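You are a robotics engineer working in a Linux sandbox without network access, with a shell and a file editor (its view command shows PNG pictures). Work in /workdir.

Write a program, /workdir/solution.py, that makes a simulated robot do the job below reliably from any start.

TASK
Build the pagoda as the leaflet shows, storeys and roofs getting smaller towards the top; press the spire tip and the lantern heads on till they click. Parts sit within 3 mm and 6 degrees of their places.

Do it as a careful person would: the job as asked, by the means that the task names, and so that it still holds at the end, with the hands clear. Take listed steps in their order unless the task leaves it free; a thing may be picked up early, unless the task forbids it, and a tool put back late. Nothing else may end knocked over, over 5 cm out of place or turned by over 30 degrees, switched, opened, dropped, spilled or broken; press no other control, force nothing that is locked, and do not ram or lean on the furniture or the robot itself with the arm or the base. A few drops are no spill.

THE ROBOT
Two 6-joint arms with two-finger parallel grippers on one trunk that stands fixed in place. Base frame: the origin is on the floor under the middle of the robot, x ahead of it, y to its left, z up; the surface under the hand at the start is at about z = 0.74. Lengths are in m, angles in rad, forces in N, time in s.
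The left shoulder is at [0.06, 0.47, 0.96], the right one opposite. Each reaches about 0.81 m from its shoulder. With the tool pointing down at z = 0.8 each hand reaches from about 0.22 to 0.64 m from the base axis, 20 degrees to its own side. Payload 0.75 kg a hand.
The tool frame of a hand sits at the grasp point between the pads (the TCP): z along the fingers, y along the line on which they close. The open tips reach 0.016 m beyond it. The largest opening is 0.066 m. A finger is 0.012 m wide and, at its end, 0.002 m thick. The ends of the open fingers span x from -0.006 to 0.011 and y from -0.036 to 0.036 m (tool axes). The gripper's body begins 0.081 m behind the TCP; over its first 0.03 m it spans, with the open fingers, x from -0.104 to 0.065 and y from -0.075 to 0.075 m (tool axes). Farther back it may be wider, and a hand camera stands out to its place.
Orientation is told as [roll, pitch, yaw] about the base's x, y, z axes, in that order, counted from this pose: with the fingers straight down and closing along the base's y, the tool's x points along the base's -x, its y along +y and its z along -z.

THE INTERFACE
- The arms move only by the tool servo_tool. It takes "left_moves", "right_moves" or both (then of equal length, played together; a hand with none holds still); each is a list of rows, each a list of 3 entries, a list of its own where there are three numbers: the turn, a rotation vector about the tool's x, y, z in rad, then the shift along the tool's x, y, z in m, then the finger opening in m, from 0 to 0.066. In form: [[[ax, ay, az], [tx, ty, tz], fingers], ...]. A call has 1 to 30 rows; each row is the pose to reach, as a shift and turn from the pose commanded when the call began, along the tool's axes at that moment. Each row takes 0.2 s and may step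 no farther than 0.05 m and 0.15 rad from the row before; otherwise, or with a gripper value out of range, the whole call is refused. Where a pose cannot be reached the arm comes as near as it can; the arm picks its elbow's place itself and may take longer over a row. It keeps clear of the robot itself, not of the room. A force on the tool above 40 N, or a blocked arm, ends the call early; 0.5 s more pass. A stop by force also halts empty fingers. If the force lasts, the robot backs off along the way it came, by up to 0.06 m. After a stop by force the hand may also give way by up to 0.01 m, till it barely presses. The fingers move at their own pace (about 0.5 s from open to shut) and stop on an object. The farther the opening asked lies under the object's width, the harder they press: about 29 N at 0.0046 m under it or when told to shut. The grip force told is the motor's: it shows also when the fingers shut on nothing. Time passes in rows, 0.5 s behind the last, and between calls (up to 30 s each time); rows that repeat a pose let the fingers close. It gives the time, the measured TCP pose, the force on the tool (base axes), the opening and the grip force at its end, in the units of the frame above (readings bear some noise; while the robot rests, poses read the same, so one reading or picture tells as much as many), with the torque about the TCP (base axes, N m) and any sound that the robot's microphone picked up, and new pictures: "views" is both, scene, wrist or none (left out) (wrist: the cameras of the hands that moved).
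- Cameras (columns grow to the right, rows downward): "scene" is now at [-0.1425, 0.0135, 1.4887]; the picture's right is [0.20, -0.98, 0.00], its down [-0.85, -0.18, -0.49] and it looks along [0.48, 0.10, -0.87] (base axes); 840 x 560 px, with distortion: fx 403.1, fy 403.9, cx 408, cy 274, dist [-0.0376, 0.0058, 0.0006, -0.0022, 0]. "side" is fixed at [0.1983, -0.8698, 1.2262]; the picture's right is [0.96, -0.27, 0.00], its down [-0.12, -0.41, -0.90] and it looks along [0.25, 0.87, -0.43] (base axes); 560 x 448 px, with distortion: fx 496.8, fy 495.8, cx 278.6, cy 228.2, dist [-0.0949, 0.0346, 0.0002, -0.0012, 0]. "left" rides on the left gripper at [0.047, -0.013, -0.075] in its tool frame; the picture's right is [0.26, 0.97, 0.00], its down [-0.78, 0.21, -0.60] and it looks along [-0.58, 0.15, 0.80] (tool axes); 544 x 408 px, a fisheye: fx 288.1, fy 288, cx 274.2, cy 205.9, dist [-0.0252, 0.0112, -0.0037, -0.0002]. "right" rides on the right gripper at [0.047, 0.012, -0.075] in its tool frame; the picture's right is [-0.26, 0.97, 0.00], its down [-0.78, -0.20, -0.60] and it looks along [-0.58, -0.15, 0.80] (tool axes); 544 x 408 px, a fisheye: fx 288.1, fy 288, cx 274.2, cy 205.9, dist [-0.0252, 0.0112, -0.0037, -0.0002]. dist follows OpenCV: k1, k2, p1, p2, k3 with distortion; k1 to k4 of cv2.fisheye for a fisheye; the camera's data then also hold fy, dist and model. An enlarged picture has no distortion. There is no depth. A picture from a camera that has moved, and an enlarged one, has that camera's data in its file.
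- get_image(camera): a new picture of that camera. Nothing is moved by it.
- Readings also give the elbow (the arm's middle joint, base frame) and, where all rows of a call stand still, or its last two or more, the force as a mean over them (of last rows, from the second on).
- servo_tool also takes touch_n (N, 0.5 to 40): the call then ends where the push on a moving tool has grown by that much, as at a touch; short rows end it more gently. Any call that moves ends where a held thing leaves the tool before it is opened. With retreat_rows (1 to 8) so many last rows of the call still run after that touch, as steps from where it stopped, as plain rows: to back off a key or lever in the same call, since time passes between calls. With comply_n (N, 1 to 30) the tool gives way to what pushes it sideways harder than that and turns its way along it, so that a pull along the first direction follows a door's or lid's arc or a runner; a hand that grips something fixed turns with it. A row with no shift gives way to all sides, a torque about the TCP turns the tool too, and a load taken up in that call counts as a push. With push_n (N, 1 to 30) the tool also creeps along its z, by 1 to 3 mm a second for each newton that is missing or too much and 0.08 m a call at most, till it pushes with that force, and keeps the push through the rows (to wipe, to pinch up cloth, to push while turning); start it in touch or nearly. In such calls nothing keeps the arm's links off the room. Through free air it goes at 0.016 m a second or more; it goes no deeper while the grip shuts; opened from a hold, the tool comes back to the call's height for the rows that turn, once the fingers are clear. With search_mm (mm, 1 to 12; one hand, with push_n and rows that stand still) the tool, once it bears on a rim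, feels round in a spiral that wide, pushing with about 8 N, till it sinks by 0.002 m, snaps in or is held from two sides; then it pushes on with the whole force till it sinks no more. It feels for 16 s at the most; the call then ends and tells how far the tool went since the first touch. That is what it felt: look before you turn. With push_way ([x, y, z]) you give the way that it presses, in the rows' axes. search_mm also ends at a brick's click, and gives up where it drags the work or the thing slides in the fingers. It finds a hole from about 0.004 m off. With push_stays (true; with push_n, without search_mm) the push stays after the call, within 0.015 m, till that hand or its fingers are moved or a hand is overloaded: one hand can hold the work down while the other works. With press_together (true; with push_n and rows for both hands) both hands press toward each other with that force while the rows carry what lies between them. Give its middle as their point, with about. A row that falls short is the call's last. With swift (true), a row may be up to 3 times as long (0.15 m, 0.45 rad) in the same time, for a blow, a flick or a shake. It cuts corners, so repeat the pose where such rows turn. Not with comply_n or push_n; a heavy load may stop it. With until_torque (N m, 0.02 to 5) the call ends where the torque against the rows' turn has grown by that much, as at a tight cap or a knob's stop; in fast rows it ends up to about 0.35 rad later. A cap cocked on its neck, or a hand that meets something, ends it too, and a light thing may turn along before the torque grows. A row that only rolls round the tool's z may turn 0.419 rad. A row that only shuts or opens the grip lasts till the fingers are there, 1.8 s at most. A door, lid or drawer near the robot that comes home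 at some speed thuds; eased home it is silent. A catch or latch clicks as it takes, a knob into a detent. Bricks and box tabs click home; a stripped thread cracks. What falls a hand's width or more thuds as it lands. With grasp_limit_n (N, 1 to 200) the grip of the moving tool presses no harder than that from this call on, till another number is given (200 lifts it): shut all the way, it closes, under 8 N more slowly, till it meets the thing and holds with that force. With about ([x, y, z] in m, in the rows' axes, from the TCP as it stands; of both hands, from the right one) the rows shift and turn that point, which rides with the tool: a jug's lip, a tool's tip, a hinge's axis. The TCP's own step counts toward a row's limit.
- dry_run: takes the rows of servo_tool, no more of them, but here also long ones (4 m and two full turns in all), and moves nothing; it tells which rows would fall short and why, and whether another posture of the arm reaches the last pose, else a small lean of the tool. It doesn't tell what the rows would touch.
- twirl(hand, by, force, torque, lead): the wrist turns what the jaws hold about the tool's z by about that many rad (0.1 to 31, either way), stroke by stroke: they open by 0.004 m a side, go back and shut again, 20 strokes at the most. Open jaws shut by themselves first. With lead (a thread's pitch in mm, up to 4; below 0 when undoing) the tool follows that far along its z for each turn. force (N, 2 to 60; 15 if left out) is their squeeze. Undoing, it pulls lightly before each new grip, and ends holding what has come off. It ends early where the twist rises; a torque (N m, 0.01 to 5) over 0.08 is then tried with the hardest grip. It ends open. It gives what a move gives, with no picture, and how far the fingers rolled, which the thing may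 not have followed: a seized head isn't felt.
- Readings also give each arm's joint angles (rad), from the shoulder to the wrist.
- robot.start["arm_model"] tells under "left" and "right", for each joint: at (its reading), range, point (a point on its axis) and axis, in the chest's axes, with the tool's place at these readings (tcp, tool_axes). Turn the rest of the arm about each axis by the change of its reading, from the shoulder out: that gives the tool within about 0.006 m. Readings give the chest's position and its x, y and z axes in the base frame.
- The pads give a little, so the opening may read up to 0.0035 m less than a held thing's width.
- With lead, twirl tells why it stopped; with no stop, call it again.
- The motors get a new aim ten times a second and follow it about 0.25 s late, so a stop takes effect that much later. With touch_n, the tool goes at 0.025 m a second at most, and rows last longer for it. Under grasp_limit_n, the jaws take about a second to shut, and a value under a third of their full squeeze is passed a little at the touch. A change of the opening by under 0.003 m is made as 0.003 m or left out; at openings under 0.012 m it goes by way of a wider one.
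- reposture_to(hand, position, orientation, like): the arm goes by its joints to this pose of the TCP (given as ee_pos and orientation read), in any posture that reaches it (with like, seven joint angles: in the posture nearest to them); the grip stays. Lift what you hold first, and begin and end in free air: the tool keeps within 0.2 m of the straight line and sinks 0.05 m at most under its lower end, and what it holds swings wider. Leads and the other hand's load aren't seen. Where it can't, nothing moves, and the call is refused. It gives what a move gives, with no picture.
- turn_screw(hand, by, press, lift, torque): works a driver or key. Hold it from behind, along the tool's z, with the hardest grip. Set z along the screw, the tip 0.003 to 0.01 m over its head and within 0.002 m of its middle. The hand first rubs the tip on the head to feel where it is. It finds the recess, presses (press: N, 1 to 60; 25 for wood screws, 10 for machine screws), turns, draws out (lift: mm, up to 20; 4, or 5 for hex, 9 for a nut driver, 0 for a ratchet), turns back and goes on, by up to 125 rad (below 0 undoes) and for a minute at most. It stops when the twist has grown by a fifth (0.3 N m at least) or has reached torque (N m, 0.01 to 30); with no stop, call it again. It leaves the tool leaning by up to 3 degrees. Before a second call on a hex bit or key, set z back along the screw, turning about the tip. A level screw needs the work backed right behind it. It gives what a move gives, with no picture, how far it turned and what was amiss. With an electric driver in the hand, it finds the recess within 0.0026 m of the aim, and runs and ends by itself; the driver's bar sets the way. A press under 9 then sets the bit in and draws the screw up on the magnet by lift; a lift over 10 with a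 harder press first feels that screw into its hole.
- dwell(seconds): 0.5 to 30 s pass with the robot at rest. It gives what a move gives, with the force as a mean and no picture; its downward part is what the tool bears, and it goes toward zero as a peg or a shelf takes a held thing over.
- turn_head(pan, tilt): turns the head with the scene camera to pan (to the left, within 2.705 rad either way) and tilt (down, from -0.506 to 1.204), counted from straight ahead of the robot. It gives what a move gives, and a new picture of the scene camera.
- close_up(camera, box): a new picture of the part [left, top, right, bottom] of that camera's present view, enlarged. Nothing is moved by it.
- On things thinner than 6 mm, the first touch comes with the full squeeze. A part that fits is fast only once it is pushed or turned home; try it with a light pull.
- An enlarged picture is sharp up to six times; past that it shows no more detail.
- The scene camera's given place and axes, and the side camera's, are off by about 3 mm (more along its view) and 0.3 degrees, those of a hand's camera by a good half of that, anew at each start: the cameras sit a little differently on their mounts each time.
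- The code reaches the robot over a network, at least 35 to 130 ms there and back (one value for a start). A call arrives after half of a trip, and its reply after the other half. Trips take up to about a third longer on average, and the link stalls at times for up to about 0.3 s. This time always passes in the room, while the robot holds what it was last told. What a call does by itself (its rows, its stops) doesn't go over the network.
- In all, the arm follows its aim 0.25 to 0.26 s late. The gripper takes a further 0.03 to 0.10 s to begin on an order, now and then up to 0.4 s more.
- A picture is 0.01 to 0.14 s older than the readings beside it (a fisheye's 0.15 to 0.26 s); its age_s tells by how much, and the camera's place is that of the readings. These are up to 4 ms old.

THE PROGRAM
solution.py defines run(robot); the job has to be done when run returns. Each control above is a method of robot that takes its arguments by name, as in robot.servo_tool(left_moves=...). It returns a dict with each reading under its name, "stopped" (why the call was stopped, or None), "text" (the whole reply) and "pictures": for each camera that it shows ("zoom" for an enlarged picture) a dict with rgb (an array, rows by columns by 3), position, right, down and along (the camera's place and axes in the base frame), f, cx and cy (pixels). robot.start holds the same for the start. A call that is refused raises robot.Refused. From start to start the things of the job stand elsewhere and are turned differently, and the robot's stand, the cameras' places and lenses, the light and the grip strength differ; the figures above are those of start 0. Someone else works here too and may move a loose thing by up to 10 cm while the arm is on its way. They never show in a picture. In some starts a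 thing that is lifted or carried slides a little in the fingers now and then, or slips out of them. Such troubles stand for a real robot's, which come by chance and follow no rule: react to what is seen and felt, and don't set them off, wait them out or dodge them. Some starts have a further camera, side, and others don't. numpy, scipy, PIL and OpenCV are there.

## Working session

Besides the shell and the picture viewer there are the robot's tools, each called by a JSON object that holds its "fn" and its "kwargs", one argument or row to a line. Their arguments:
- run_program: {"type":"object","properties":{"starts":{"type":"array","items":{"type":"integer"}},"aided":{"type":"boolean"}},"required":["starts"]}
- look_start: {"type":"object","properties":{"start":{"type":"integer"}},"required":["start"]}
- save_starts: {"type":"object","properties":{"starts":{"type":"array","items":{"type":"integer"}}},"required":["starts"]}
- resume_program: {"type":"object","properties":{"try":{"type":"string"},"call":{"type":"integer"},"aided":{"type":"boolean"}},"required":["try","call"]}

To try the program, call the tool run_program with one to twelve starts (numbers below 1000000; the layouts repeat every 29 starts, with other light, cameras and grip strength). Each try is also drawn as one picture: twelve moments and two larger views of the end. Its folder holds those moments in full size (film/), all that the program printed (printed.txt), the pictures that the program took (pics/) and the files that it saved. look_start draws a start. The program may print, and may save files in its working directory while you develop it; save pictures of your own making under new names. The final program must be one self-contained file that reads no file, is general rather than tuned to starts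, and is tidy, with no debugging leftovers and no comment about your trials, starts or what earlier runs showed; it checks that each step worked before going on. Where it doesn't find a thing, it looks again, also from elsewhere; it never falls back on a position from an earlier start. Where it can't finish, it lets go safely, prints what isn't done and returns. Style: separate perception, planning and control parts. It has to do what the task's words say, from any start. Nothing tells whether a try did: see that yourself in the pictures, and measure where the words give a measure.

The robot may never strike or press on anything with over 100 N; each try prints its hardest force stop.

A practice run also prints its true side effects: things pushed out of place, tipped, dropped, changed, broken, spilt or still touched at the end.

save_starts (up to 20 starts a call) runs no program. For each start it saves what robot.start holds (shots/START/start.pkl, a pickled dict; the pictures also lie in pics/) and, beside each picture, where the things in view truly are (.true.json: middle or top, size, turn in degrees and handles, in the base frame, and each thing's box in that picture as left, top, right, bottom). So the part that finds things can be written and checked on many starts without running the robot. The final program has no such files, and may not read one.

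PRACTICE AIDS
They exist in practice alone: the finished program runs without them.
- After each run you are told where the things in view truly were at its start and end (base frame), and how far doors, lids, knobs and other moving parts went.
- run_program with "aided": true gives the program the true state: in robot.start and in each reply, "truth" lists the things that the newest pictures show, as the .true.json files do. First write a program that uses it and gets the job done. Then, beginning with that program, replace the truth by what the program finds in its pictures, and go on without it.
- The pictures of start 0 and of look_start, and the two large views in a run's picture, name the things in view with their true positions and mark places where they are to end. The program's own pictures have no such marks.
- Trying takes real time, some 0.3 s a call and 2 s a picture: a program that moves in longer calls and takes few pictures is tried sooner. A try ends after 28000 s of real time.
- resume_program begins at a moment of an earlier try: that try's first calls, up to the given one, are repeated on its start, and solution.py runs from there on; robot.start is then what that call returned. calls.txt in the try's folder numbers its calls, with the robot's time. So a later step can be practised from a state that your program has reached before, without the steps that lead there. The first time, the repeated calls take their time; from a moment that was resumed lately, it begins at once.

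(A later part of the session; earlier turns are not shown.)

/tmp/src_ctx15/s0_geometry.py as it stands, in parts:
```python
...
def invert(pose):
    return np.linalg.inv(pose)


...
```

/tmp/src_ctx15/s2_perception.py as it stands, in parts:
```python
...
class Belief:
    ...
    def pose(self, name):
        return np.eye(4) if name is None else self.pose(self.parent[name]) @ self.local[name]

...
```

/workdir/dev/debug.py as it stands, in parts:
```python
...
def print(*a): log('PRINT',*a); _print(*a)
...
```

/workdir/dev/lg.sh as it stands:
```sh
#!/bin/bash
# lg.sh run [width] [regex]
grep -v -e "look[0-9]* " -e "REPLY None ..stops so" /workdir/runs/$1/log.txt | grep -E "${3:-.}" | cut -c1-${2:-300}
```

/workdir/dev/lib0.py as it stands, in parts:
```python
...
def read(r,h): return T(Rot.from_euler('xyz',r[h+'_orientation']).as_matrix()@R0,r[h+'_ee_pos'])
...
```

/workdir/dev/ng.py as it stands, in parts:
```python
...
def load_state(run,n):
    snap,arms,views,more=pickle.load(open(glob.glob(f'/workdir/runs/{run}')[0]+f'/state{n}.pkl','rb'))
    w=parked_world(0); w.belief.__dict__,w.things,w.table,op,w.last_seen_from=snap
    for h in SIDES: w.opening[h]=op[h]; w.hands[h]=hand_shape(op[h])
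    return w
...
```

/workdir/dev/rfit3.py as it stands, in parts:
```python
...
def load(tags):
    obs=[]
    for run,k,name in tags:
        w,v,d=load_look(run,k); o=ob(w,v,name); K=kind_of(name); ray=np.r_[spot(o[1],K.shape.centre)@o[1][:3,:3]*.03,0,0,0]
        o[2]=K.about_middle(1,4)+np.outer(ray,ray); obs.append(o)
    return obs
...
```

View /workdir/pics/x.png

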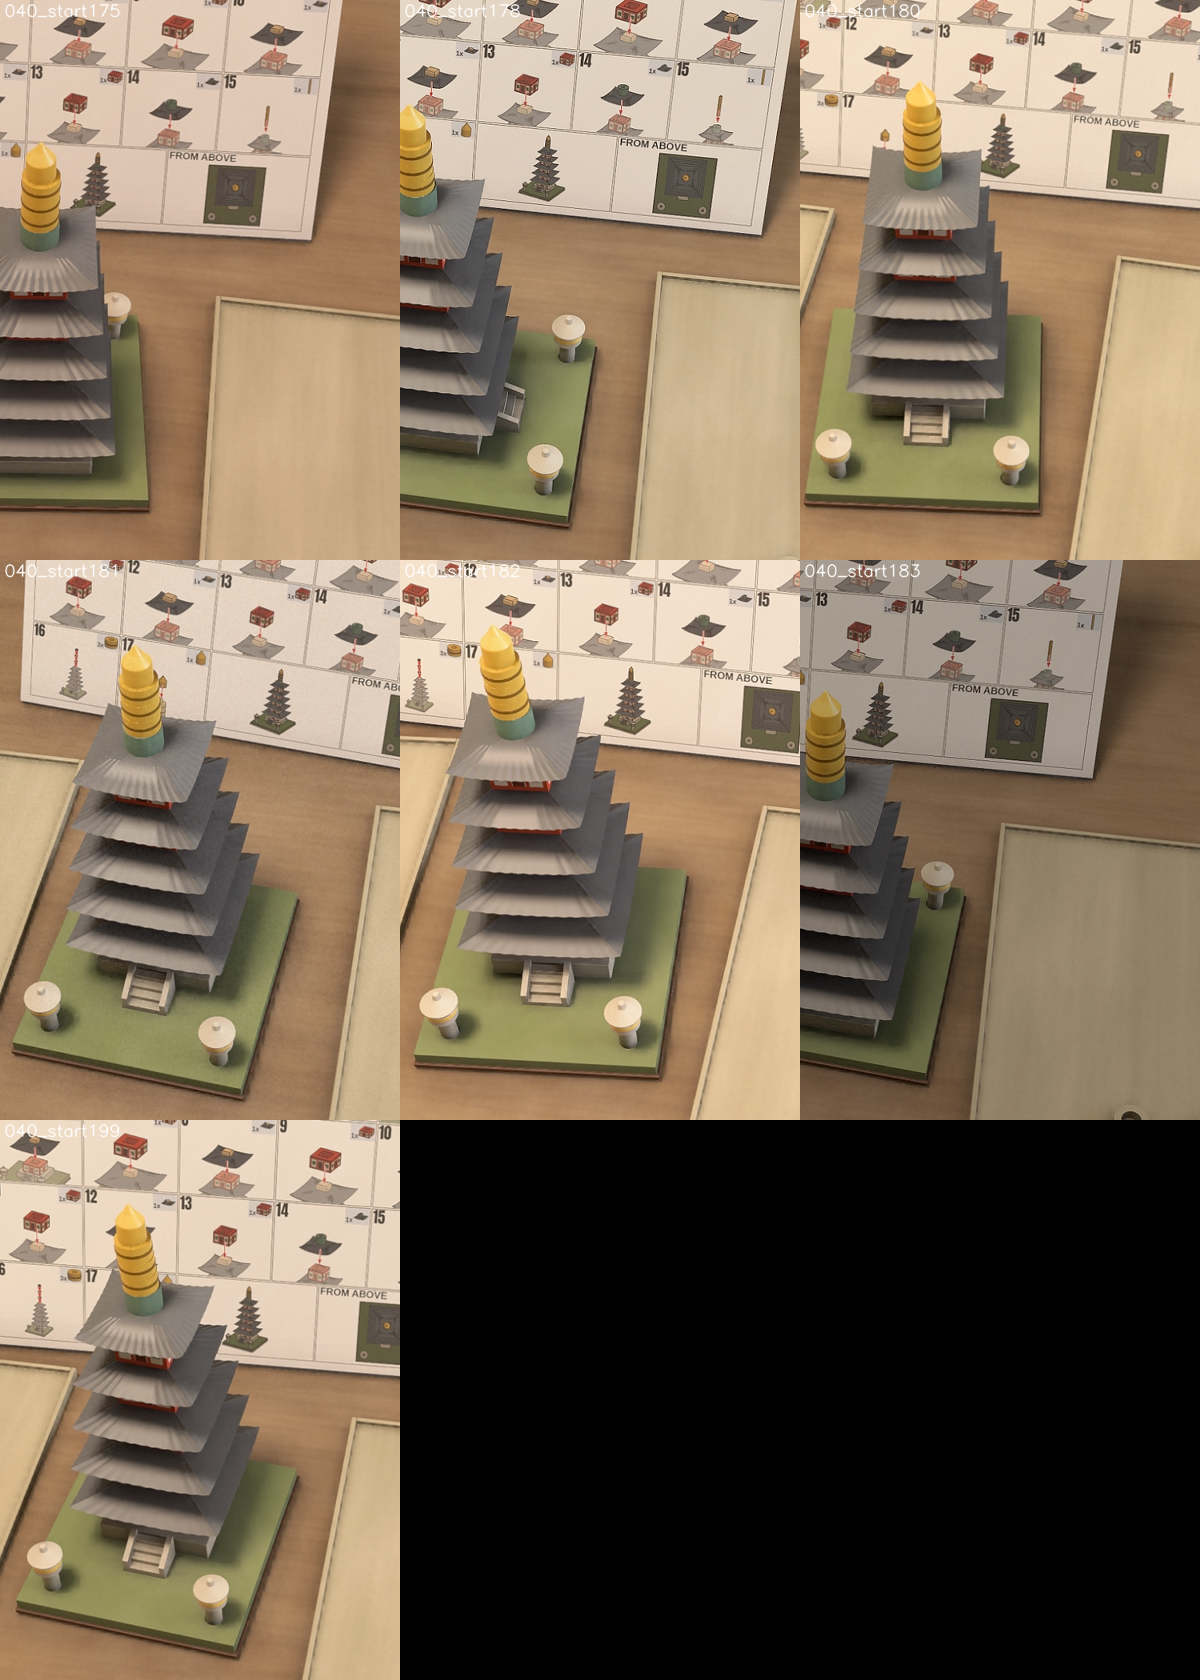

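```bash
cd /workdir && cat src/s5_control.py; cat dev/lk.py
```

```text
# ======================================================================================================
# Control
# ======================================================================================================

# How far each joint stays behind its aim after turning forwards, and backwards; refined while the arm works.
USUAL_LAG = np.array([[-5, 7, 4, -3, -3, -4], [5, 35, 14, 3, 2, 4]]) * 1e-3
STICKING = np.array([1.5, 1.0, 2.0, 3.0, 2.5, 4.0]) * 1e-3
RUN_UPS = np.array(list(itertools.product((-1, 1), repeat=6))) * np.array([8, 12, 10, 16, 18, 16]) * 1e-3
JOINT_STIFFNESS = np.array([70.0, 265.0, 227.0, 45.0, 65.0, 20.0])
STEERING = np.array([0.05, 0.15, 0.15, 1.0, 1.0, 0.0])  # small corrections are left to the wrist, which sticks least
# Forces: a touch, one that sets a part square, the most that a grip holds against, the most that is used.
TOUCH, SQUARING, SLIPPING, HARDEST = 5.5, 14.0, 12.5, 33.0


class Trouble(Exception):
    """Something isn't as believed. The cure is to back off and look again."""


def read_pose(reply, side):
    pose = shift(*reply[f"{side}_ee_pos"])
    pose[:3, :3] = Rotation.from_euler("xyz", reply[f"{side}_orientation"]).as_matrix()
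    return pose @ TOOL_DOWN


class Arm:
    """Moves one arm. Its joints stick, so each is aimed beyond its goal by the lag it has in that direction."""

    def __init__(self, rig, side):
        self.rig, self.side, self.world = rig, side, rig.world
        self.aim, self.grip = self.reading, 0.066
        self.lags, self.backwards = USUAL_LAG.copy(), np.zeros(6, int)

    @property
    def reading(self):
        return self.world.belief.readings[self.side]

    @property
    def tool(self):
        return self.world.pose(f"{self.side} hand")

    @property
    def force(self):
        """How hard the tool presses down; about 2 N of it are the joints' friction."""
        return self.rig.forces[self.side][2]

    @property
    def lag(self):
        return self.lags[self.backwards, range(6)]

    def reading_for(self, tool):
        belief = self.world.belief
        return inverse(self.side, tool @ invert(belief.local[f"{self.side} hand"])) - belief.offsets[self.side]

    def jacobian(self, point):
        return arm_jacobian(self.side, self.reading + self.world.belief.offsets[self.side], spot(self.tool, point))

    def error(self, goal, point):
        """The way from the tool to a goal, for a point on the tool, in the base's axes."""
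        return np.r_[spot(goal, point) - spot(self.tool, point), untwist(goal @ invert(self.tool))[3:]]

    def send(self, aims, grips=(), rests=2):
        """Plays joint aims, then finger openings, then rows at rest."""
        aims = list(densify(self.side, [self.aim, *aims], 0.035, 0.12)[1:])
        rows = [(aim, self.grip) for aim in aims] + [((aims or [self.aim])[-1], grip) for grip in grips]
        rows += rows[-1:] * rests
        for first in range(0, len(rows), 24):
            chunk, origin = rows[first:first + 24], invert(forward(self.side, self.aim))
            steps = [untwist(origin @ forward(self.side, aim)).tolist() for aim, _ in chunk]
            moves = [[step[3:], step[:3], float(grip)] for step, (_, grip) in zip(steps, chunk)]
            reply = self.rig.call("servo_tool", views="none", **{f"{self.side}_moves": moves})
            self.aim, self.grip = chunk[-1]
            self.heed(reply)

    def set_aim(self, aim):
        """A short move by the joints, which is more exact than rows are."""
        pose = forward(self.side, aim) @ TOOL_DOWN
        reply = self.rig.call("reposture_to", hand=self.side, position=pose[:3, 3].tolist(),
                              orientation=Rotation.from_matrix(pose[:3, :3]).as_euler("xyz").tolist(),
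                              like=self.rig.joint_angles[self.side])
        self.aim = aim
        self.heed(reply)

    def heed(self, reply):
        """A stop is trouble, unless it only tells that empty fingers have come off something they pressed on."""
        reason = reply["stopped"] or "out of reach" * ("out of reach" in reply["text"])
        if reason:
            self.aim = self.reading
            if self.world.held(self.side) or "left the tool" not in reason:
                raise Trouble(f"the {self.side} arm was stopped: {reason}")

    def aims_along(self, path):
        """Aims that lead through joint readings; a joint that turns back first takes up its slack."""
        aims, before, moved = [], self.reading, np.zeros(6, bool)
        for goal in path:
            moving = abs(goal - before) > STICKING
            self.backwards = np.where(moving, goal < before, self.backwards)
            if not aims:
                aims.append(self.aim + 0.8 * moving * (before - self.lag - self.aim))
            before, moved = np.where(moving, goal, before), moved | moving
            aims.append(np.where(moved, before - self.lag, self.aim))
        return aims

    def travel(self, goal):
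        """Goes to joint angles by a way that is clear."""
        way = transit(self.world, self.side, goal, self.grip)
        if way is None:
            raise Trouble(f"the {self.side} arm has no clear way")
        self.send(self.aims_along(self.reading_for(forward(self.side, densify(self.side, way, 0.03, 0.1)[1:]))))

    def line(self, *goals, stride=0.008):
        """Goes in straight lines."""
        poses = [self.tool]
        for goal in goals:
            start = poses[-1]
            way = untwist(invert(start) @ goal)
            count = int(max(norm(way[:3]) / stride, norm(way[3:]) / 0.05)) + 1
            poses += [start @ twist(way * (k + 1) / count) for k in range(count)]
        self.send(self.aims_along(self.reading_for(np.array(poses[1:]))))

    def fingers(self, *openings):
        self.send([], openings, rests=1)

    def step(self, goal, learning=0.0):
        """A short move to joint readings; in free air it can teach the lags."""
        moving = abs(goal - self.reading) > STICKING
        self.set_aim(self.aims_along([goal])[-1])
        if learning and self.force > 2 * TOUCH:
            raise Trouble(f"the {self.side} hand has met something")
        self.lags[self.backwards, range(6)] += learning * moving * (self.reading - goal)
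        self.lags = np.clip(self.lags, USUAL_LAG - 0.025, USUAL_LAG + 0.025)

    def approach(self, goal, point, onward, leeway):
        """Brings a point on the tool to its goal, ready to go on in the direction onward.

        Joints that slide come to rest more evenly than joints that are nudged, so each trial takes a run-up.
        The first stops short, as the lags aren't known yet. A tool that has overshot isn't drawn back.
        """
        target, short = (self.reading_for(shift(*-way * onward) @ goal) for way in (0, 0.003))
        astray = norm(RUN_UPS @ self.jacobian(point)[:3].T - 0.009 * onward, axis=1)
        run_up = RUN_UPS[np.argmin(astray + 1.3 * np.maximum(0, np.sign(RUN_UPS) * (short - target)).sum(1))]
        self.step(short - run_up, 0.5)
        self.step(short, 0.9)
        for trial in range(6):
            if trial or norm(np.cross(self.error(goal, point)[:3], onward)) > 1.5 * leeway[0]:
                self.step(target - run_up, 0.5)
            self.step(target, 0.5)
            error = self.error(goal, point)
            if (abs(error) < leeway * (1 + 0.25 * trial)).all() or error[:3] @ onward < -0.002:
                break

    def bear_down(self, goal, point, force):
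        """Adds this much downward force at a point on the tool, and steers that point over its goal."""
        reach, aside = self.jacobian(point)[:3], self.error(goal, point)[:3] * [1, 1, 0]
        steering = STEERING * (np.linalg.pinv(reach * STEERING) @ aside) * min(0.6, 2 * MM / norm(aside))
        self.set_aim(self.aim + steering - force * reach[2] / JOINT_STIFFNESS)

    def lower(self, goal, point, firm, stride=0.004):
        """Goes down to the goal in short steps, or until something bears a firm push. Tells how far above it ends."""
        height, stuck = -self.error(goal, point)[2], 0
        while height > 1.2 * MM and stuck < 7 and self.force < firm + (0 if stuck else 4):
            if self.force > TOUCH:
                self.bear_down(goal, point, 2.5)
            else:
                self.step(self.reading_for(raised(goal, max(height - stride, 0) - stuck * MM)))
            before, height = height, -self.error(goal, point)[2]
            stuck = stuck + 1 if before - height < MM else 0
        return height

    def press(self, goal, point, most):
        """Pushes down towards the goal, harder and harder until it clicks, then on to set the part square.

        The push grows only while the point is over its goal. It ends if the point slips aside or sinks too deep.
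        """
        held_firm, nearest = 0, np.inf
        for _ in range(40):
            error, clicked = self.error(goal, point), self.rig.task in self.rig.clicked
            aside, firm = norm(error[:2]), self.force > (SQUARING if clicked else most)
            held_firm, nearest = held_firm + firm, min(nearest, aside)
            if held_firm > 2 or aside > nearest + 0.005 or error[2] > 0.003 * clicked:
                break
            self.bear_down(goal, point, 0.0 if firm or aside > 1.2 * MM else 3.0)
        for _ in range(8):
            if self.force > 1.5 * TOUCH:
                self.bear_down(goal, point, -min(0.4 * self.force, 7.0))

    def relax(self):
        """Takes the load off the joints without moving."""
        self.set_aim(self.reading - self.lags.mean(0))


class Rig:
    """The robot, with the world as its readings and pictures tell it. A click counts for the part named by task."""

    def __init__(self, robot):
        self.robot, start = robot, robot.start
        self.joint_angles, self.forces = {}, {}
        self.task, self.clicked, self.thudded = None, set(), False
        self.world = World({side: (read_pose(start, side), given_pose(start["pictures"][side])) for side in SIDES})
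        self.take(start)
        self.arms = {side: Arm(self, side) for side in SIDES}
        self.views = {side: View(side, start["pictures"][side]) for side in SIDES}

    def take(self, reply):
        for side in SIDES:
            if f"{side}_ee_pos" in reply:
                self.world.read_arm(side, inverse(side, read_pose(reply, side)), reply[f"{side}_grip_width"])
                self.joint_angles[side] = list(reply[f"{side}_joint angles"])
                self.forces[side] = reply[f"{side}_ft_force"]
        heard = reply["text"].partition("heard:")[2].partition("\n")[0]
        if "click" in heard or "snap" in heard:
            self.clicked.add(self.task)
        self.thudded |= "thud" in heard
        return reply

    def call(self, control, **arguments):
        try:
            return self.take(getattr(self.robot, control)(**arguments))
        except self.robot.Refused as refusal:
            raise Trouble(f"{control} was refused: {refusal}") from refusal

    def picture(self, camera):
        self.views[camera] = View(camera, self.call("get_image", camera=camera)["pictures"][camera])
        return self.views[camera]

    def close_up(self, camera, points, columns=1, rows=1):
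        """An enlarged picture, in so many tiles, of the part of a camera's view that holds these points."""
        wide = self.views[camera]
        pixels = np.clip(wide.pixels(apply(invert(self.world.pose(camera)), points)), 0, wide.size)
        low, high, count = pixels.min(0), pixels.max(0), np.array([columns, rows])
        aspect = np.array([1.0, 2 / 3 if camera == "scene" else 1.0])
        size = np.minimum(aspect * max(100, (((high - low) / count + 12) / aspect).max()), wide.size)
        tiles = []
        for index in itertools.product(range(columns), range(rows)):
            corner = np.clip(low + (high - low) * (np.array(index) + 0.5) / count - size / 2, 0, wide.size - size)
            box = [int(value) for value in np.r_[corner, corner + size]]
            tiles.append(self.call("close_up", camera=camera, box=box)["pictures"]["zoom"])
        return View(camera, mosaic(tiles))


# lk.py run cols look[:name[:half[:dots]]] ...
exec(open('/workdir/dev/common.py').read())
ims=[]
for a in sys.argv[3:]:
    p=a.split(':'); w,v,d=load_look(sys.argv[1],int(p[0]))
    if len(p)>1 and p[1]:
        half=int(p[2]) if len(p)>2 else 68; im=crop(w,v,p[1].replace('_',' '),half=half,scale=max(1,round(272/half)),names=sorted(w.things),dots=len(p)<4)
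    else: im=overlay(w,v,label=False,names=['base'] if len(p)>3 else None) if len(p)<4 else v.rgb.astype(np.uint8)
    cv2.putText(im,p[0],(5,20),0,.7,(255,255,0),2); ims.append(im)
save(ims,int(sys.argv[2]))
```

```bash
cd /workdir && rng(){ awk -v a=$2 -v b=$3 '{n=substr($0,2,4)+0} n>=a && n<=b' runs/$1/log.txt | cut -c1-${4:-330}; }; rng 040_start178 123 141; echo; rng 040_start178 407 417; echo; rng 040_start178 960 976; echo; rng 040_start178 1195 1233
```

```text
[ 123   339] PICK head 1 left [354. 334. 768.] lean0 o36 q[-0.43  0.36  2.21 -0.    0.57 -0.52]
[ 126   344]   look24 left f288 0.6s x1: head 1 0.77/109/2.0/s1, roof 4 0.83/107/1.5/s2, roof tray 0.87/93/1.0/s4, roof 2 0.88/83/0.4/s2, base 0.71/38/1.2/s4, roof 1 0.83/101/0.5/s1, roof 3 0.74/53/1.5/s1  
[ 128   347]   look25 left f288 0.4s x1: head 1 0.78/110/0.5/s4, roof 2 0.90/86/0.3/s2, roof 4 0.79/88/0.6/s2, roof tray 0.94/77/0.3/s3, roof 1 0.81/102/0.4/s2, base 0.57/24/0.1/s0, roof 3 0.70/57/0.4/s1  
[ 132   349]   approach up [-1.7 1.1 -4.2] [-0.0 0.1 -0.2] n 4 tilt [0.1 0.1 -0.0]
[ 135   353]   grasp w-2.3 [1.5 1.0 0.2 -0.4 0.4 -0.1]
[ 136   357] MOUNT head 1 left [370.  61. 799.] lean0 o36 q[-0.92  0.75  1.31 -0.01  1.09 -0.91]
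[ 138   369]   look26 left f288 3.1s x4: base 0.77/174/0.8/s2, head 1 0.44/95/0.2/s0, post 1 0.65/77/0.3/s1, post 2 0.73/79/2.0/s1, roof 2 0.80/76/0.4/s1, parts tray 0.70/21/0.1/s0, roof tray 0.82/34/0.2/s0, storey 2 0.64/15/0.1/s0, roof 5 0.82/14/2.7/s1  
[ 139   374]   look27 left f1194 0.2s x1: post 1 0.85/78/1.0/s6, base 0.90/37/0.5/s3  
[ 141   381]   look28 left f288 1.6s x4: base 0.75/149/0.3/s1, head 1 NO, post 2 0.61/79/1.0/s0, stairs 0.68/39/0.6/s3, post 1 0.52/28/1.2/s1, parts tray 0.59/20/0.1/s0, roof tray 0.75/25/0.0/s0, roof 2 0.76/37/0.2/s0, ring 2 0.82/17/0.4/s1 MISSING {'head 1'}
[ 141   381] PRINT Trouble: the head 1 isn't as it was.
[ 141   381] RECOVER

[ 407  1015] PICK storey 1 left [293.  41. 762.] lean0 o66 q[-1.07  0.74  1.47 -0.    0.93  1.02]
[ 410  1024]   look72 left f288 0.6s x1: head 1 0.80/128/1.1/s1, storey 1 0.86/102/1.6/s3, parts tray 0.69/178/1.0/s4, storey 2 0.88/80/0.5/s1, base 0.74/38/0.2/s0, post 1 0.37/12/0.8/s0, ring 3 NO  
[ 412  1026]   look73 left f288 0.5s x1: head 1 0.82/123/0.6/s0, parts tray 0.73/184/0.2/s1, storey 1 0.87/104/0.4/s1, base 0.80/35/0.1/s0, storey 2 0.77/50/0.2/s1, post 1 0.52/14/0.9/s0  
[ 417  1030]   approach up [-0.5 1.1 -3.7] [1.4 -1.5 1.1] n 4 tilt [0.8 -0.5 -2.3]
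[ 417  1030] PRINT Trouble: the left hand has met something.
[ 417  1030] RECOVER

[ 971  2229]   lower [0.3 -0.1 -40.1]3 [-0.4 0.4 -36.1]2 [0.2 -0.4 -33.6]3 [-0.3 0.4 -29.5]2 [-0.1 -0.0 -27.3]3 [-0.3 0.2 -26.7]2 [-0.8 0.5 -24.4]2 [-0.1 -0.1 -18.5]2 [-0.6 0.4 -16.5]3 [-0.3 0.1 -14.9]2 [0.3 0.3 -9.5]1 [-0.1 0.7 -5.3]2 [-0.6 0.3 -2.8]1 [0.9 -0.7 -2.9]-1 [-0.1 0.1 0.3]3 tilt [0.0 -0.1 0.1]
[ 975  2240]   look169 left f288 2.3s x4: roof 5 0.69/128/0.5/s2, ring 1 0.77/108/0.6/s2, spire 0.71/43/0.3/s0, roof 4 NO, roof 3 NO, head 2 0.66/117/0.6/s3, parts tray 0.65/311/0.2/s1, roof 2 NO, base 0.62/66/0.1/s0, ring 3 0.68/120/0.4/s1, roof 1 0.71/36/0.2/s0, roof tray 0.67/45/0.0/s0, leaflet 0.99/21/0.2/s0  
[ 976  2242]   look170 left f1390 0.3s x1: ring 1 0.72/106/1.1/s7, roof 5 0.77/69/0.4/s6, spire 0.79/43/0.4/s3  
[ 976  2242]   seat ring 1 [-0.4 -0.6 1.0] tilt 6.4 truth err None
[ 976  2242] PRINT Trouble: the ring 1 doesn't sit right.
[ 976  2242] RECOVER

[1195  2775] PICK tip right [ 462. -274.  761.] lean15 o29 q[0.38 0.56 1.87 0.33 0.52 0.03]
[1198  2782]   look209 right f288 0.3s x1: parts tray 0.88/99/0.8/s1, tip 0.86/75/0.7/s2  
[1200  2784]   look210 right f288 0.2s x1: parts tray 0.89/85/0.3/s2, tip 0.90/75/0.9/s1  
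[1203  2786]   approach up [0.4 0.2 -3.2] [0.1 -0.4 -0.2] n 3 tilt [0.0 -0.1 -0.0]
[1208  2803] PRINT Trouble: the fingers didn't close on the tip.
[1208  2803] RECOVER
[1218  2817]   look211 scene f1572 2.6s x4: parts tray NO, roof tray 0.95/264/0.2/s0, base 0.83/197/0.1/s0, head 2 0.82/138/1.1/s0, head 1 0.76/133/1.6/s12, roof 5 0.89/131/0.3/s3, ring 3 0.74/115/3.0/s10, ring 2 0.59/92/3.5/s1, ring 1 0.69/90/1.7/s2, tip 0.76/76/0.4/s5, roof 4 0.86/53/0.2/s0, stairs 0.75/53/0.1/s0, roof 3 0.84/
[1218  2817]   look212 scene f1572 0.5s x1: roof tray 0.95/264/0.2/s0, base 0.83/197/0.2/s1, head 2 0.81/138/0.7/s0, head 1 0.75/133/1.7/s8, roof 5 0.88/131/0.2/s2, ring 3 0.74/116/1.2/s1, ring 2 0.59/92/3.5/s0, ring 1 0.69/90/1.7/s1, tip 0.77/76/0.6/s5, roof 4 0.86/53/0.2/s0, stairs 0.75/53/0.1/s0, roof 3 0.85/51/0.1/s0, roof 2
[1218  2822]   ENTER parts tray scene [441 -133 750] tilt 0 0.92
[1218  2822] SURVEY missing [] 9s
[1218  2847] PICK tip right [ 465. -274.  760.] lean14 o29 q[0.35 0.68 1.62 0.29 0.92 0.05]
[1221  2871]   look213 right f288 0.3s x1: parts tray 0.93/87/1.1/s1, tip 0.83/75/0.7/s2  
[1223  2875]   look214 right f288 0.2s x1: tip 0.84/74/0.1/s0, parts tray 0.88/69/0.3/s2  
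[1228  2879]   approach up [0.4 1.8 -3.0] [1.2 0.5 1.2] [-0.7 -0.3 -0.7] n 5 tilt [-0.0 0.2 -0.0]
[1233  2897] PRINT Trouble: the fingers didn't close on the tip.
[1233  2897] RECOVER
```

```bash
cd /workdir && python dev/lk.py 040_start178 3 26 28:::n 73 170 210 211:tip:90 214 && python - <<'EOF'
import pickle
C=pickle.load(open('/workdir/runs/040_start178/calls.pkl','rb'))
for c in C:
    if 1200<=c['n']<=1209 or 1228<=c['n']<=1233 or 412<=c['n']<=418: print(c['n'],c['side'],c['rows'],c['F'],c['w'])
EOF
```

```text
413 left 0 [-0.5, -0.4, -3.8] 0.0661
414 left 0 [0.3, -0.6, 2.3] 0.0661
415 left 0 [-1.0, 1.5, 2.0] 0.0661
416 left 0 [-0.4, 0.8, -3.6] 0.0661
417 left 0 [2.3, -3.3, 14.2] 0.0661
418 left 0 [-2.2, 1.7, 0.7] 0.0658
1201 right 0 [1.4, 0.5, 2.0] 0.029
1202 right 0 [-5.4, -3.2, 2.5] 0.029
1203 right 0 [-5.1, -2.7, 2.5] 0.029
1204 right 0 [-5.0, -2.6, 2.9] 0.029
1205 right 0 [-0.8, -0.3, -1.3] 0.029
1206 right 6 [-0.8, 1.2, 0.1] 0.0213
1207 right 2 [-0.5, -0.2, -1.0] 0.0294
1208 right 8 [7.2, 2.5, -3.5] 0.0294
1209 left 0 [0.8, 2.2, -1.0] 0.0339
1228 right 0 [0.5, 0.6, 2.7] 0.0294
1229 right 0 [1.6, 0.1, 1.9] 0.0294
1230 right 0 [-0.1, 0.4, -1.5] 0.0294
1231 right 6 [-2.3, -0.5, 1.1] 0.0213
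1232 right 2 [0.9, 1.2, -1.7] 0.029
1233 right 8 [-1.6, -0.1, -3.9] 0.029
```

View /workdir/pics/x.png

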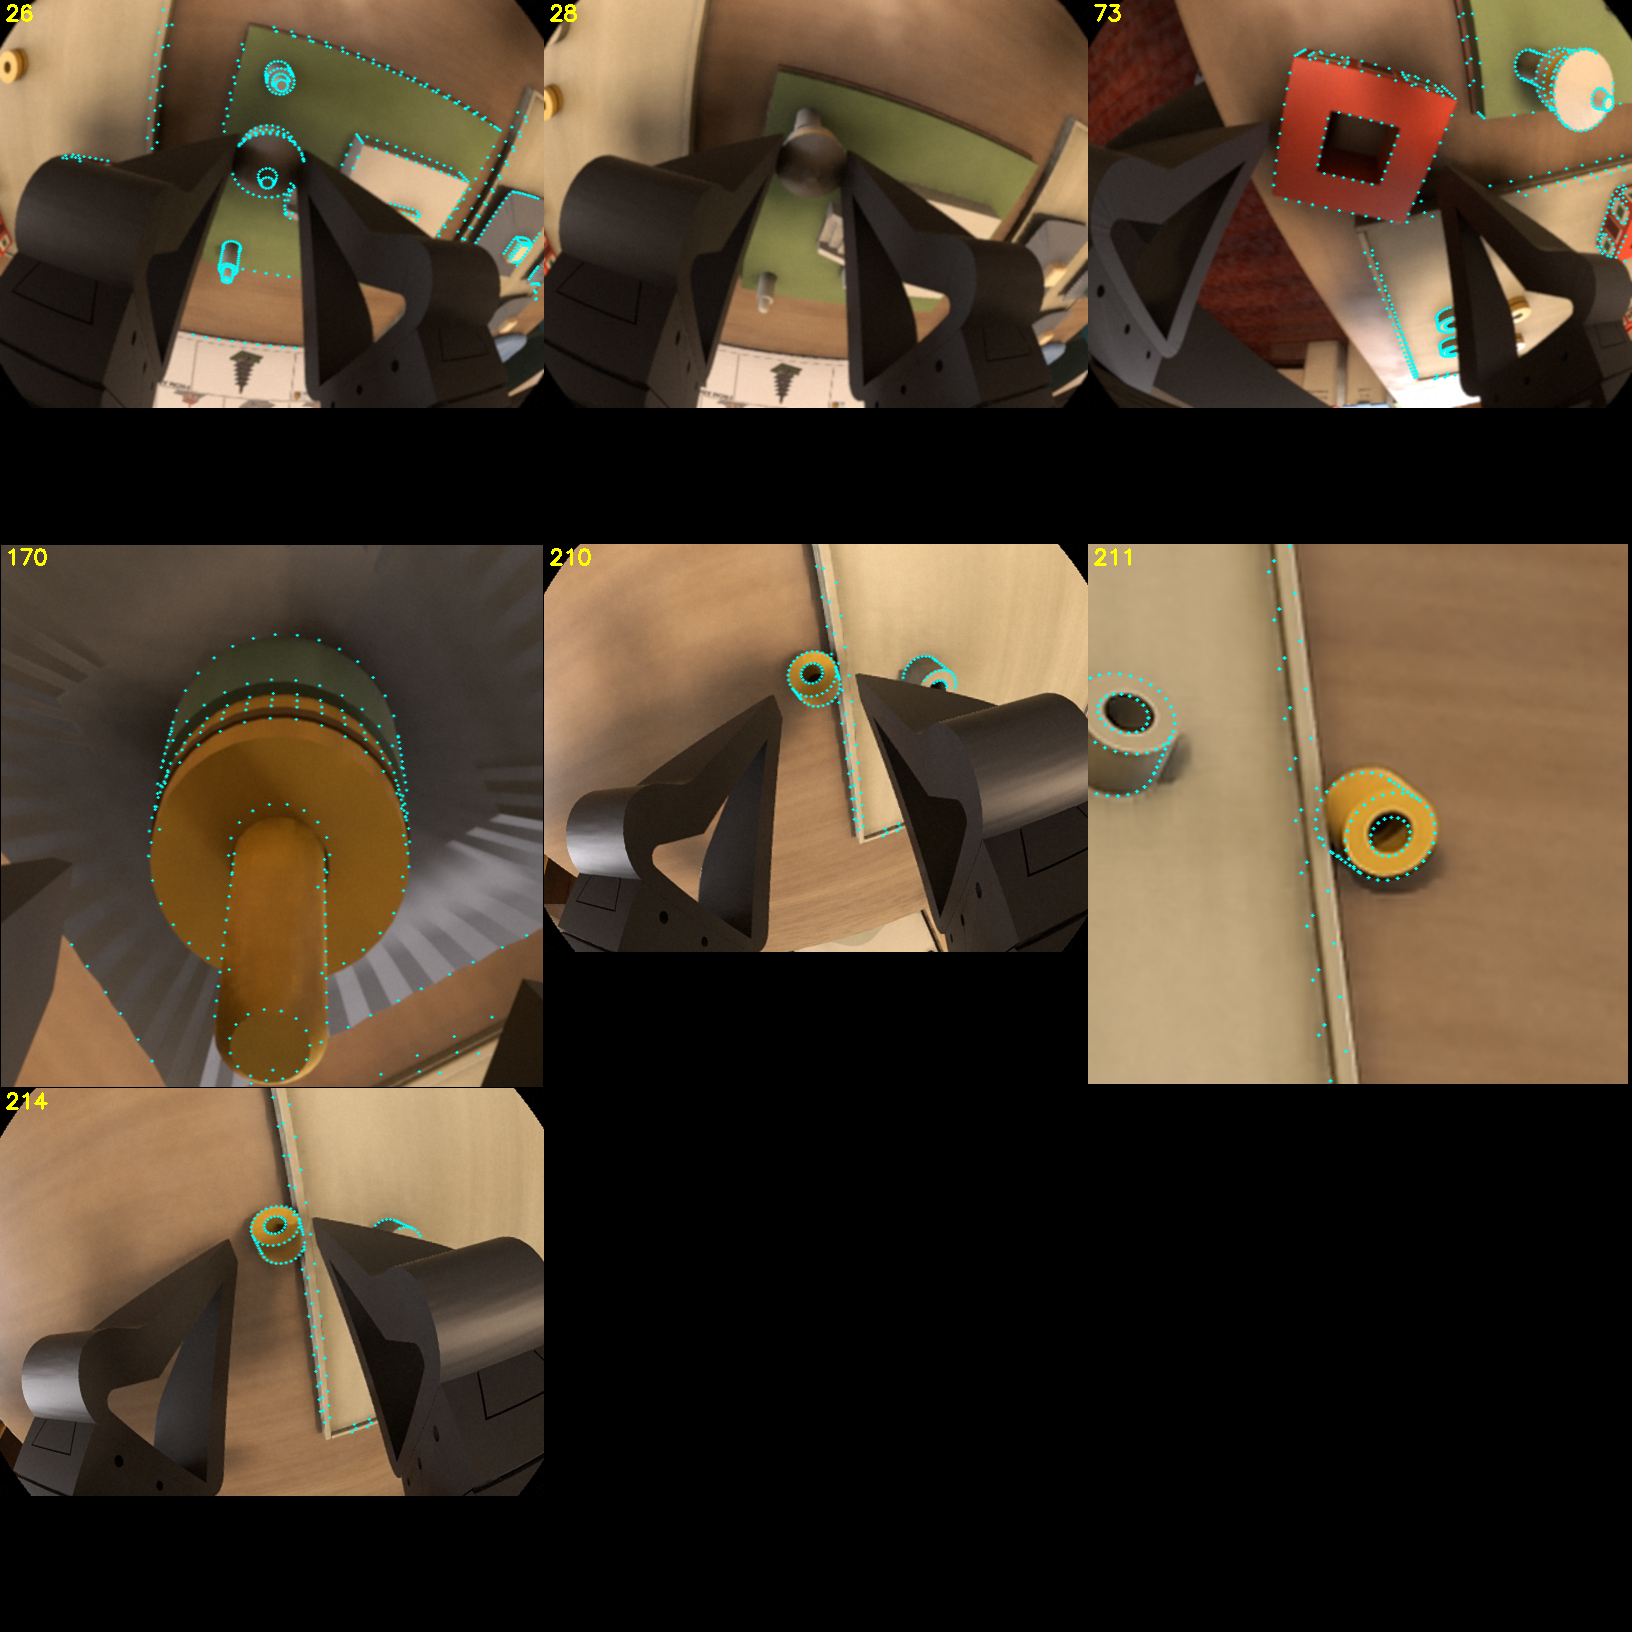

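```bash
cd /workdir && cat > /tmp/f.py <<'EOF'
__name__='x'
exec(open('/workdir/dev/ng.py').read())
for run,n in (('030_start4',13),('031_start4',13),('040_start178',13),('040_start178',1195),('040_start178',1218),('040_start178',1243)):
    w=load_state(run,n); P=invert(w.pose('parts tray'))@w.pose('tip'); print(run,n,P[:3,3]*1e3,P[:3,2],w.pose('parts tray')[:2,3],w.pose('parts tray')[:2,0])
EOF
python /tmp/f.py; dev/lg.sh 031_start4 200 ' tip' | head; dev/lg.sh 030_start4 200 ' tip' | head -5; rng(){ awk -v a=$2 -v b=$3 '{n=substr($0,2,4)+0} n>=a && n<=b' runs/$1/log.txt | cut -c1-${4:-330}; }; for r in 175 181 182 183 199; do echo == $r; grep -B7 -A1 'PRINT Trouble' runs/040_start$r/log.txt | cut -c1-420 | grep -v RECOVER; done
```

```text
030_start4 13 [  18.17  -138.657    0.294] [-0.002 -0.     1.   ] [ 0.443 -0.134] [1.    0.004]
031_start4 13 [   9.991 -140.785   16.24 ] [ 0.806  0.144 -0.573] [ 0.443 -0.135] [1.    0.004]
040_start178 13 [  10.98  -141.227   15.146] [ 0.793  0.166 -0.586] [ 0.441 -0.131] [1.    0.002]
040_start178 1195 [  11.529 -141.627   13.989] [ 0.791  0.204 -0.577] [ 0.442 -0.132] [1.    0.005]
040_start178 1218 [  11.163 -140.311   14.043] [ 0.791  0.193 -0.581] [ 0.441 -0.133] [1.    0.011]
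040_start178 1243 [   3.15  -140.14     8.979] [0.996 0.09  0.005] [ 0.441 -0.134] [1.    0.011]
[1125  3165] PICK tip right [ 468. -274.  759.] lean23 o29 q[0.33 0.83 1.36 0.29 1.26 0.06]
[1137  3209] PUT_DOWN tip right [333. -50. 772.] lean15 o29 q[ 0.91  0.87  1.2   0.22  1.25 -2.32]
[1152  3272] PICK tip left [327. -50. 765.] lean45 o29 q[-1.33  1.    1.15  0.94  1.02 -1.87]
[1166  3314] MOUNT tip left [ 430.  163. 1026.] lean45 o29 q[-0.42  0.19  1.63 -0.81  1.11 -1.68]
[1195  3485]   seat tip [-0.1 0.1 4.5] tilt 2.4 truth err None
[1195  3485] PRESS tip
[1232  3656]   seat tip [-0.1 0.5 0.9] tilt 4.1 truth err None
[1069  2808] PICK tip right [ 461. -271.  762.] lean15 o24 q[ 0.36  0.59  1.8   0.38  0.66 -1.39]
[1072  2818] PRINT Trouble: the tip isn't where it was.
[1082  2857] SEARCH tip
[1085  2898] PICK tip right [ 461. -269.  762.] lean0 o29 q[ 0.46  0.64  1.67 -0.    0.83 -1.17]
[1097  2927] PRINT Trouble: the fingers didn't close on the tip.
== 175
[ 613  1263]   seat storey 4 [0.5 -0.4 0.1] tilt 0.1 truth err None
[ 616  1272] PICK roof 4 left [303. 408. 784.] lean15 o35 q[-0.21  0.29  2.29 -0.07  0.83 -0.14]
[ 618  1277]   look100 left f288 0.2s x1: roof 5 0.78/142/2.6/s4, roof 4 0.91/119/0.5/s1, roof tray 0.91/104/0.1/s1  
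[ 620  1279]   look101 left f288 0.2s x1: roof 5 0.76/143/0.2/s1, roof 4 0.88/121/0.2/s1, roof tray 0.93/77/0.2/s1  
[ 624  1281]   approach up [-3.3 0.3 -4.2] [-0.4 -0.0 -0.4] n 4 tilt [0.2 0.3 -0.1]
[ 627  1284]   grasp w-0.7 [0.8 -0.7 0.6 -0.1 0.1 0.4]
[ 628  1286] REPLY stopped in row 6 (left hand): the held thing left the tool; the commanded pose is now the measured one ['stopped in row 6 (left hand): the held thing left the tool; the commanded pose is now the measured one']
[ 628  1286] PRINT Trouble: the left arm was stopped: stopped in row 6 (left hand): the held thing left the tool; the commanded pose is now the measured one.
== 181
[ 378   847]   lower [0.9 -0.0 0.1]2 tilt [-0.1 -0.2 0.1]
[ 382   855]   look66 left f288 0.6s x1: roof 2 0.84/119/0.4/s0, ring 1 0.67/119/0.2/s1, head 1 0.96/28/0.4/s0, ring 3 0.64/120/0.4/s0, roof 5 0.79/130/0.3/s1, roof tray 0.76/57/0.0/s0, roof 1 0.71/14/0.2/s1, parts tray 0.69/33/0.0/s0, stairs NO, base 0.53/21/0.2/s1, roof 3 0.67/90/0.1/s0, storey 5 NO, leaflet 0.97/12/0.1/s0  
[ 382   855]   seat roof 2 [-1.0 0.1 -0.2] tilt 0.5 truth err None
[ 384   863] PICK storey 3 right [ 438. -263.  762.] lean0 o57 q[ 0.5   0.6   1.76  0.    0.78 -1.32]
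[ 387   869]   look67 right f288 0.6s x1: storey 3 0.95/99/1.6/s1, parts tray 0.67/182/0.9/s1, spire 0.81/59/1.7/s0, ring 3 0.83/119/0.2/s0, storey 5 0.84/132/0.2/s0, ring 2 0.79/120/0.2/s0, ring 1 0.75/120/0.3/s0, base 0.77/186/0.7/s3, head 2 NO, post 2 0.29/28/0.3/s0  
[ 389   873]   look68 right f288 0.5s x1: parts tray 0.70/179/0.3/s2, storey 3 0.94/100/0.4/s2, ring 3 0.81/119/0.1/s0, spire 0.86/59/1.3/s1, storey 5 0.84/132/0.1/s0, ring 2 0.76/120/0.3/s0, ring 1 0.74/120/0.1/s0, base 0.79/95/0.2/s0, post 2 NO  
[ 393   876]   approach up n 3 tilt [-1.1 0.2 1.9]
[ 393   876] PRINT Trouble: the right hand has met something.
== 182
[ 338   752]   lower [0.5 -0.2 0.0]3 tilt [-0.1 -0.2 -0.1]
[ 342   759]   look60 left f288 0.6s x1: storey 1 0.86/102/1.2/s1, base 0.91/94/0.4/s3, roof 2 0.88/109/0.4/s2, stairs 0.94/37/0.3/s1, head 1 0.83/26/1.1/s4, roof tray 0.91/45/0.1/s1, parts tray 0.76/22/0.2/s1, ring 3 0.84/20/0.1/s0, storey 4 0.88/26/0.4/s1, leaflet 0.99/20/0.2/s0, roof 1 0.68/13/0.1/s0, roof 5 0.65/20/0.5/s1  
[ 342   759]   seat storey 1 [-0.0 0.2 0.5] tilt 0.6 truth err None
[ 342   759] PICK roof 1 left [516. 473. 786.] lean0 o35 q[ 0.01  0.61  1.63  0.    0.9  -0.09]
[ 344   766]   look61 left f288 1.5s x4: roof 1 NO, roof 3 0.84/108/1.3/s2, roof tray 0.85/45/1.6/s8, roof 5 0.95/16/0.5/s0 MISSING {'roof 1'}
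[ 344   768]   ENTER roof 1 left [500 500 762] tilt 1 0.88
[ 344   768]   RECONSIDERED roof 1 left [500 500 762] tilt 0 -> 1 0.88
[ 344   768] PRINT Trouble: the roof 1 isn't as it was.
== 183
[ 198   500]   look38 left f1312 0.3s x1: head 1 0.75/120/0.4/s7, base 0.80/21/0.4/s3, post 1 0.45/24/1.5/s5  
[ 202   505]   approach up [0.6 0.2 -3.4] [0.8 -0.4 2.6] n 3 tilt [-0.0 -0.6 -0.4]
[ 213   521] REPLY None ['heard: snap']
[ 217   528]   press y-15 x-0 [-0.77 0.92 0.96 -0.01 0.98 0.03] [-0.4 -0.5 5.1]2w8 [-0.2 1.5 4.6]5w8 [-0.5 2.0 4.6]4w8 [0.0 1.2 4.8]3w8 [0.4 -0.4 4.7]7w8 [0.1 -0.6 4.5]10w8 [-0.8 0.1 4.0]14w8 [-0.3 -0.0 3.8]16w8 [-2.9 2.9 -0.6]15*w8 [-2.4 2.8 -0.7]16*w8 [-0.4 0.5 -0.5]16*w8 [-0.0 -0.0 -0.2]10*w8 [1.1 -0.9 -0.2]6*w8
[ 221   535]   look39 left f288 0.5s x1: head 1 0.75/133/7.1/s5, ring 1 0.76/120/0.5/s2, parts tray 0.76/51/0.2/s1, base 0.75/36/0.2/s1, storey 3 0.90/58/0.4/s1, ring 3 0.72/90/0.4/s0, storey 4 0.92/12/0.1/s0, leaflet 0.97/25/0.3/s1  
[ 222   537]   look40 left f1329 0.7s x2: head 1 0.78/132/0.9/s4, post 1 0.32/36/1.1/s1, base 0.87/19/0.2/s1  
[ 222   539]   seat head 1 [-3.4 -3.0 2.0] tilt 10.1 truth err None
[ 222   539] PRINT Trouble: the head 1 leans.
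--
[ 525  1162]   look86 left f288 0.4s x1: roof 3 0.89/111/3.8/s6, roof tray 0.77/45/1.3/s1, roof 5 0.93/21/1.0/s1, leaflet 0.75/14/0.4/s0  
[ 527  1164]   look87 left f288 0.2s x1: roof 3 0.91/119/0.2/s1, roof tray 0.80/39/0.2/s1, roof 5 0.92/19/0.1/s0  
[ 529  1167]   look88 left f288 0.2s x1: roof 3 0.88/116/0.2/s1, roof tray 0.83/24/0.1/s0  
[ 534  1170]   approach up [2.0 -1.2 -1.8] [0.6 0.1 2.1] [4.4 -2.6 -0.5] [1.1 0.9 0.3] n 5 tilt [0.3 -0.3 -0.2]
[ 537  1174]   grasp w-0.8 [1.1 -0.7 0.0 -0.2 0.2 0.1]
[ 538  1176] MOUNT roof 3 left [412. 118. 902.] lean30 o35 q[-0.61  0.4   1.65 -0.59  0.89 -1.79]
[ 539  1193] REPLY stopped in row 12 (left hand): the held thing left the tool; the commanded pose is now the measured one ['heard: thud', 'stopped in row 12 (left hand): the held thing left the tool; the commanded pose is now the measured one']
[ 539  1193] PRINT Trouble: the left arm was stopped: stopped in row 12 (left hand): the held thing left the tool; the commanded pose is now the measured one.
--
[ 808  1838]   look138 left f1477 0.4s x1: head 1 0.83/103/1.3/s32, ring 1 0.88/69/0.8/s2, roof 5 0.77/29/0.3/s2, base 0.56/21/0.1/s1  
[ 811  1843]   approach up [-0.2 -0.4 -0.1] n 3 tilt [-0.2 0.1 -0.4]
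[ 815  1851]   lower [-0.1 0.3 -4.2]0 [0.3 0.4 -1.6]1 [0.6 0.0 -1.8]0 [0.3 0.4 0.4]1 tilt [0.0 0.1 -0.1]
[ 825  1875]   lower [0.2 0.6 -36.1]3 [0.5 0.4 -31.1]3 [0.7 0.7 -26.8]2 [0.6 0.3 -22.7]3 [0.2 0.8 -18.1]2 [0.7 -0.2 -14.3]2 [0.4 0.3 -10.3]2 [0.3 0.3 -6.0]1 [0.4 0.1 -2.1]3 [0.4 0.1 -0.2]2 tilt [0.0 -0.1 0.1]
[ 829  1885]   look139 left f288 0.6s x1: roof 5 0.82/116/0.5/s2, ring 1 0.91/90/1.0/s6, spire 0.89/43/1.0/s0, roof 4 0.44/27/0.4/s2, parts tray 0.67/233/0.3/s1, head 2 NO, head 1 NO, base 0.75/61/0.2/s1, roof 3 0.52/14/0.1/s0, roof tray 0.78/85/0.1/s0, roof 2 0.45/14/0.0/s0, roof 1 0.61/13/0.2/s0, tip NO, leaflet 0.99/21/0.1/s0  
[ 830  1887]   look140 left f1382 0.3s x1: ring 1 0.83/91/0.6/s5, roof 5 0.83/69/0.5/s6, spire 0.90/43/0.4/s2, head 1 0.47/12/0.4/s0  
[ 830  1887]   seat ring 1 [-0.5 -0.8 0.4] tilt 4.6 truth err None
[ 830  1887] PRINT Trouble: the ring 1 doesn't sit right.
== 199
[ 339   781]   look62 left f1380 0.4s x1: head 2 0.68/108/0.6/s6, base 0.82/29/0.4/s6  
[ 343   787]   approach up [0.3 0.3 -3.1] [0.1 0.4 -0.1] n 3 tilt [-0.1 -0.1 -0.1]
[ 356   803] REPLY None ['heard: snap']
[ 362   812]   press y0 x-0 [-0.76 0.53 1.68 0.02 0.93 -1.33] [-0.6 0.0 7.9]0w6 [-0.6 0.1 7.9]1w6 [-2.1 1.5 7.0]4w6 [-1.7 1.3 7.0]4w6 [0.7 -0.7 6.9]6w7 [0.7 -0.7 6.9]7w7 [0.1 -0.3 6.7]8w7 [-0.6 0.3 6.5]13w7 [-0.2 0.3 6.3]14w7 [-0.1 0.3 6.0]18w7 [-1.2 1.9 2.1]13*w7 [-0.9 1.7 1.3]16*w7 [-1.0 1.4 1.3]15*w7 [0.3 0.5 1.8]17*w7 [-0.6 -0.4 1.7]13*w7 [0.5 -1.4 2.2]10*w7 [-1.0 0.0 1.9]5*w7
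[ 366   818]   look63 left f288 0.6s x1: base 0.77/163/0.2/s0, storey 2 0.90/144/0.5/s1, head 2 0.66/105/3.3/s8, stairs 0.75/67/0.2/s1, ring 2 0.84/54/0.1/s0, parts tray 0.77/33/0.1/s0, storey 4 0.96/36/0.4/s0, roof tray 0.80/75/0.2/s0, roof 1 0.85/62/0.3/s1  
[ 367   819]   look64 left f1384 0.3s x1: head 2 0.75/112/1.1/s1, base 0.80/29/0.2/s2  
[ 367   821]   seat head 2 [-2.0 -1.1 1.1] tilt 6.3 truth err None
[ 367   821] PRINT Trouble: the head 2 leans.
```

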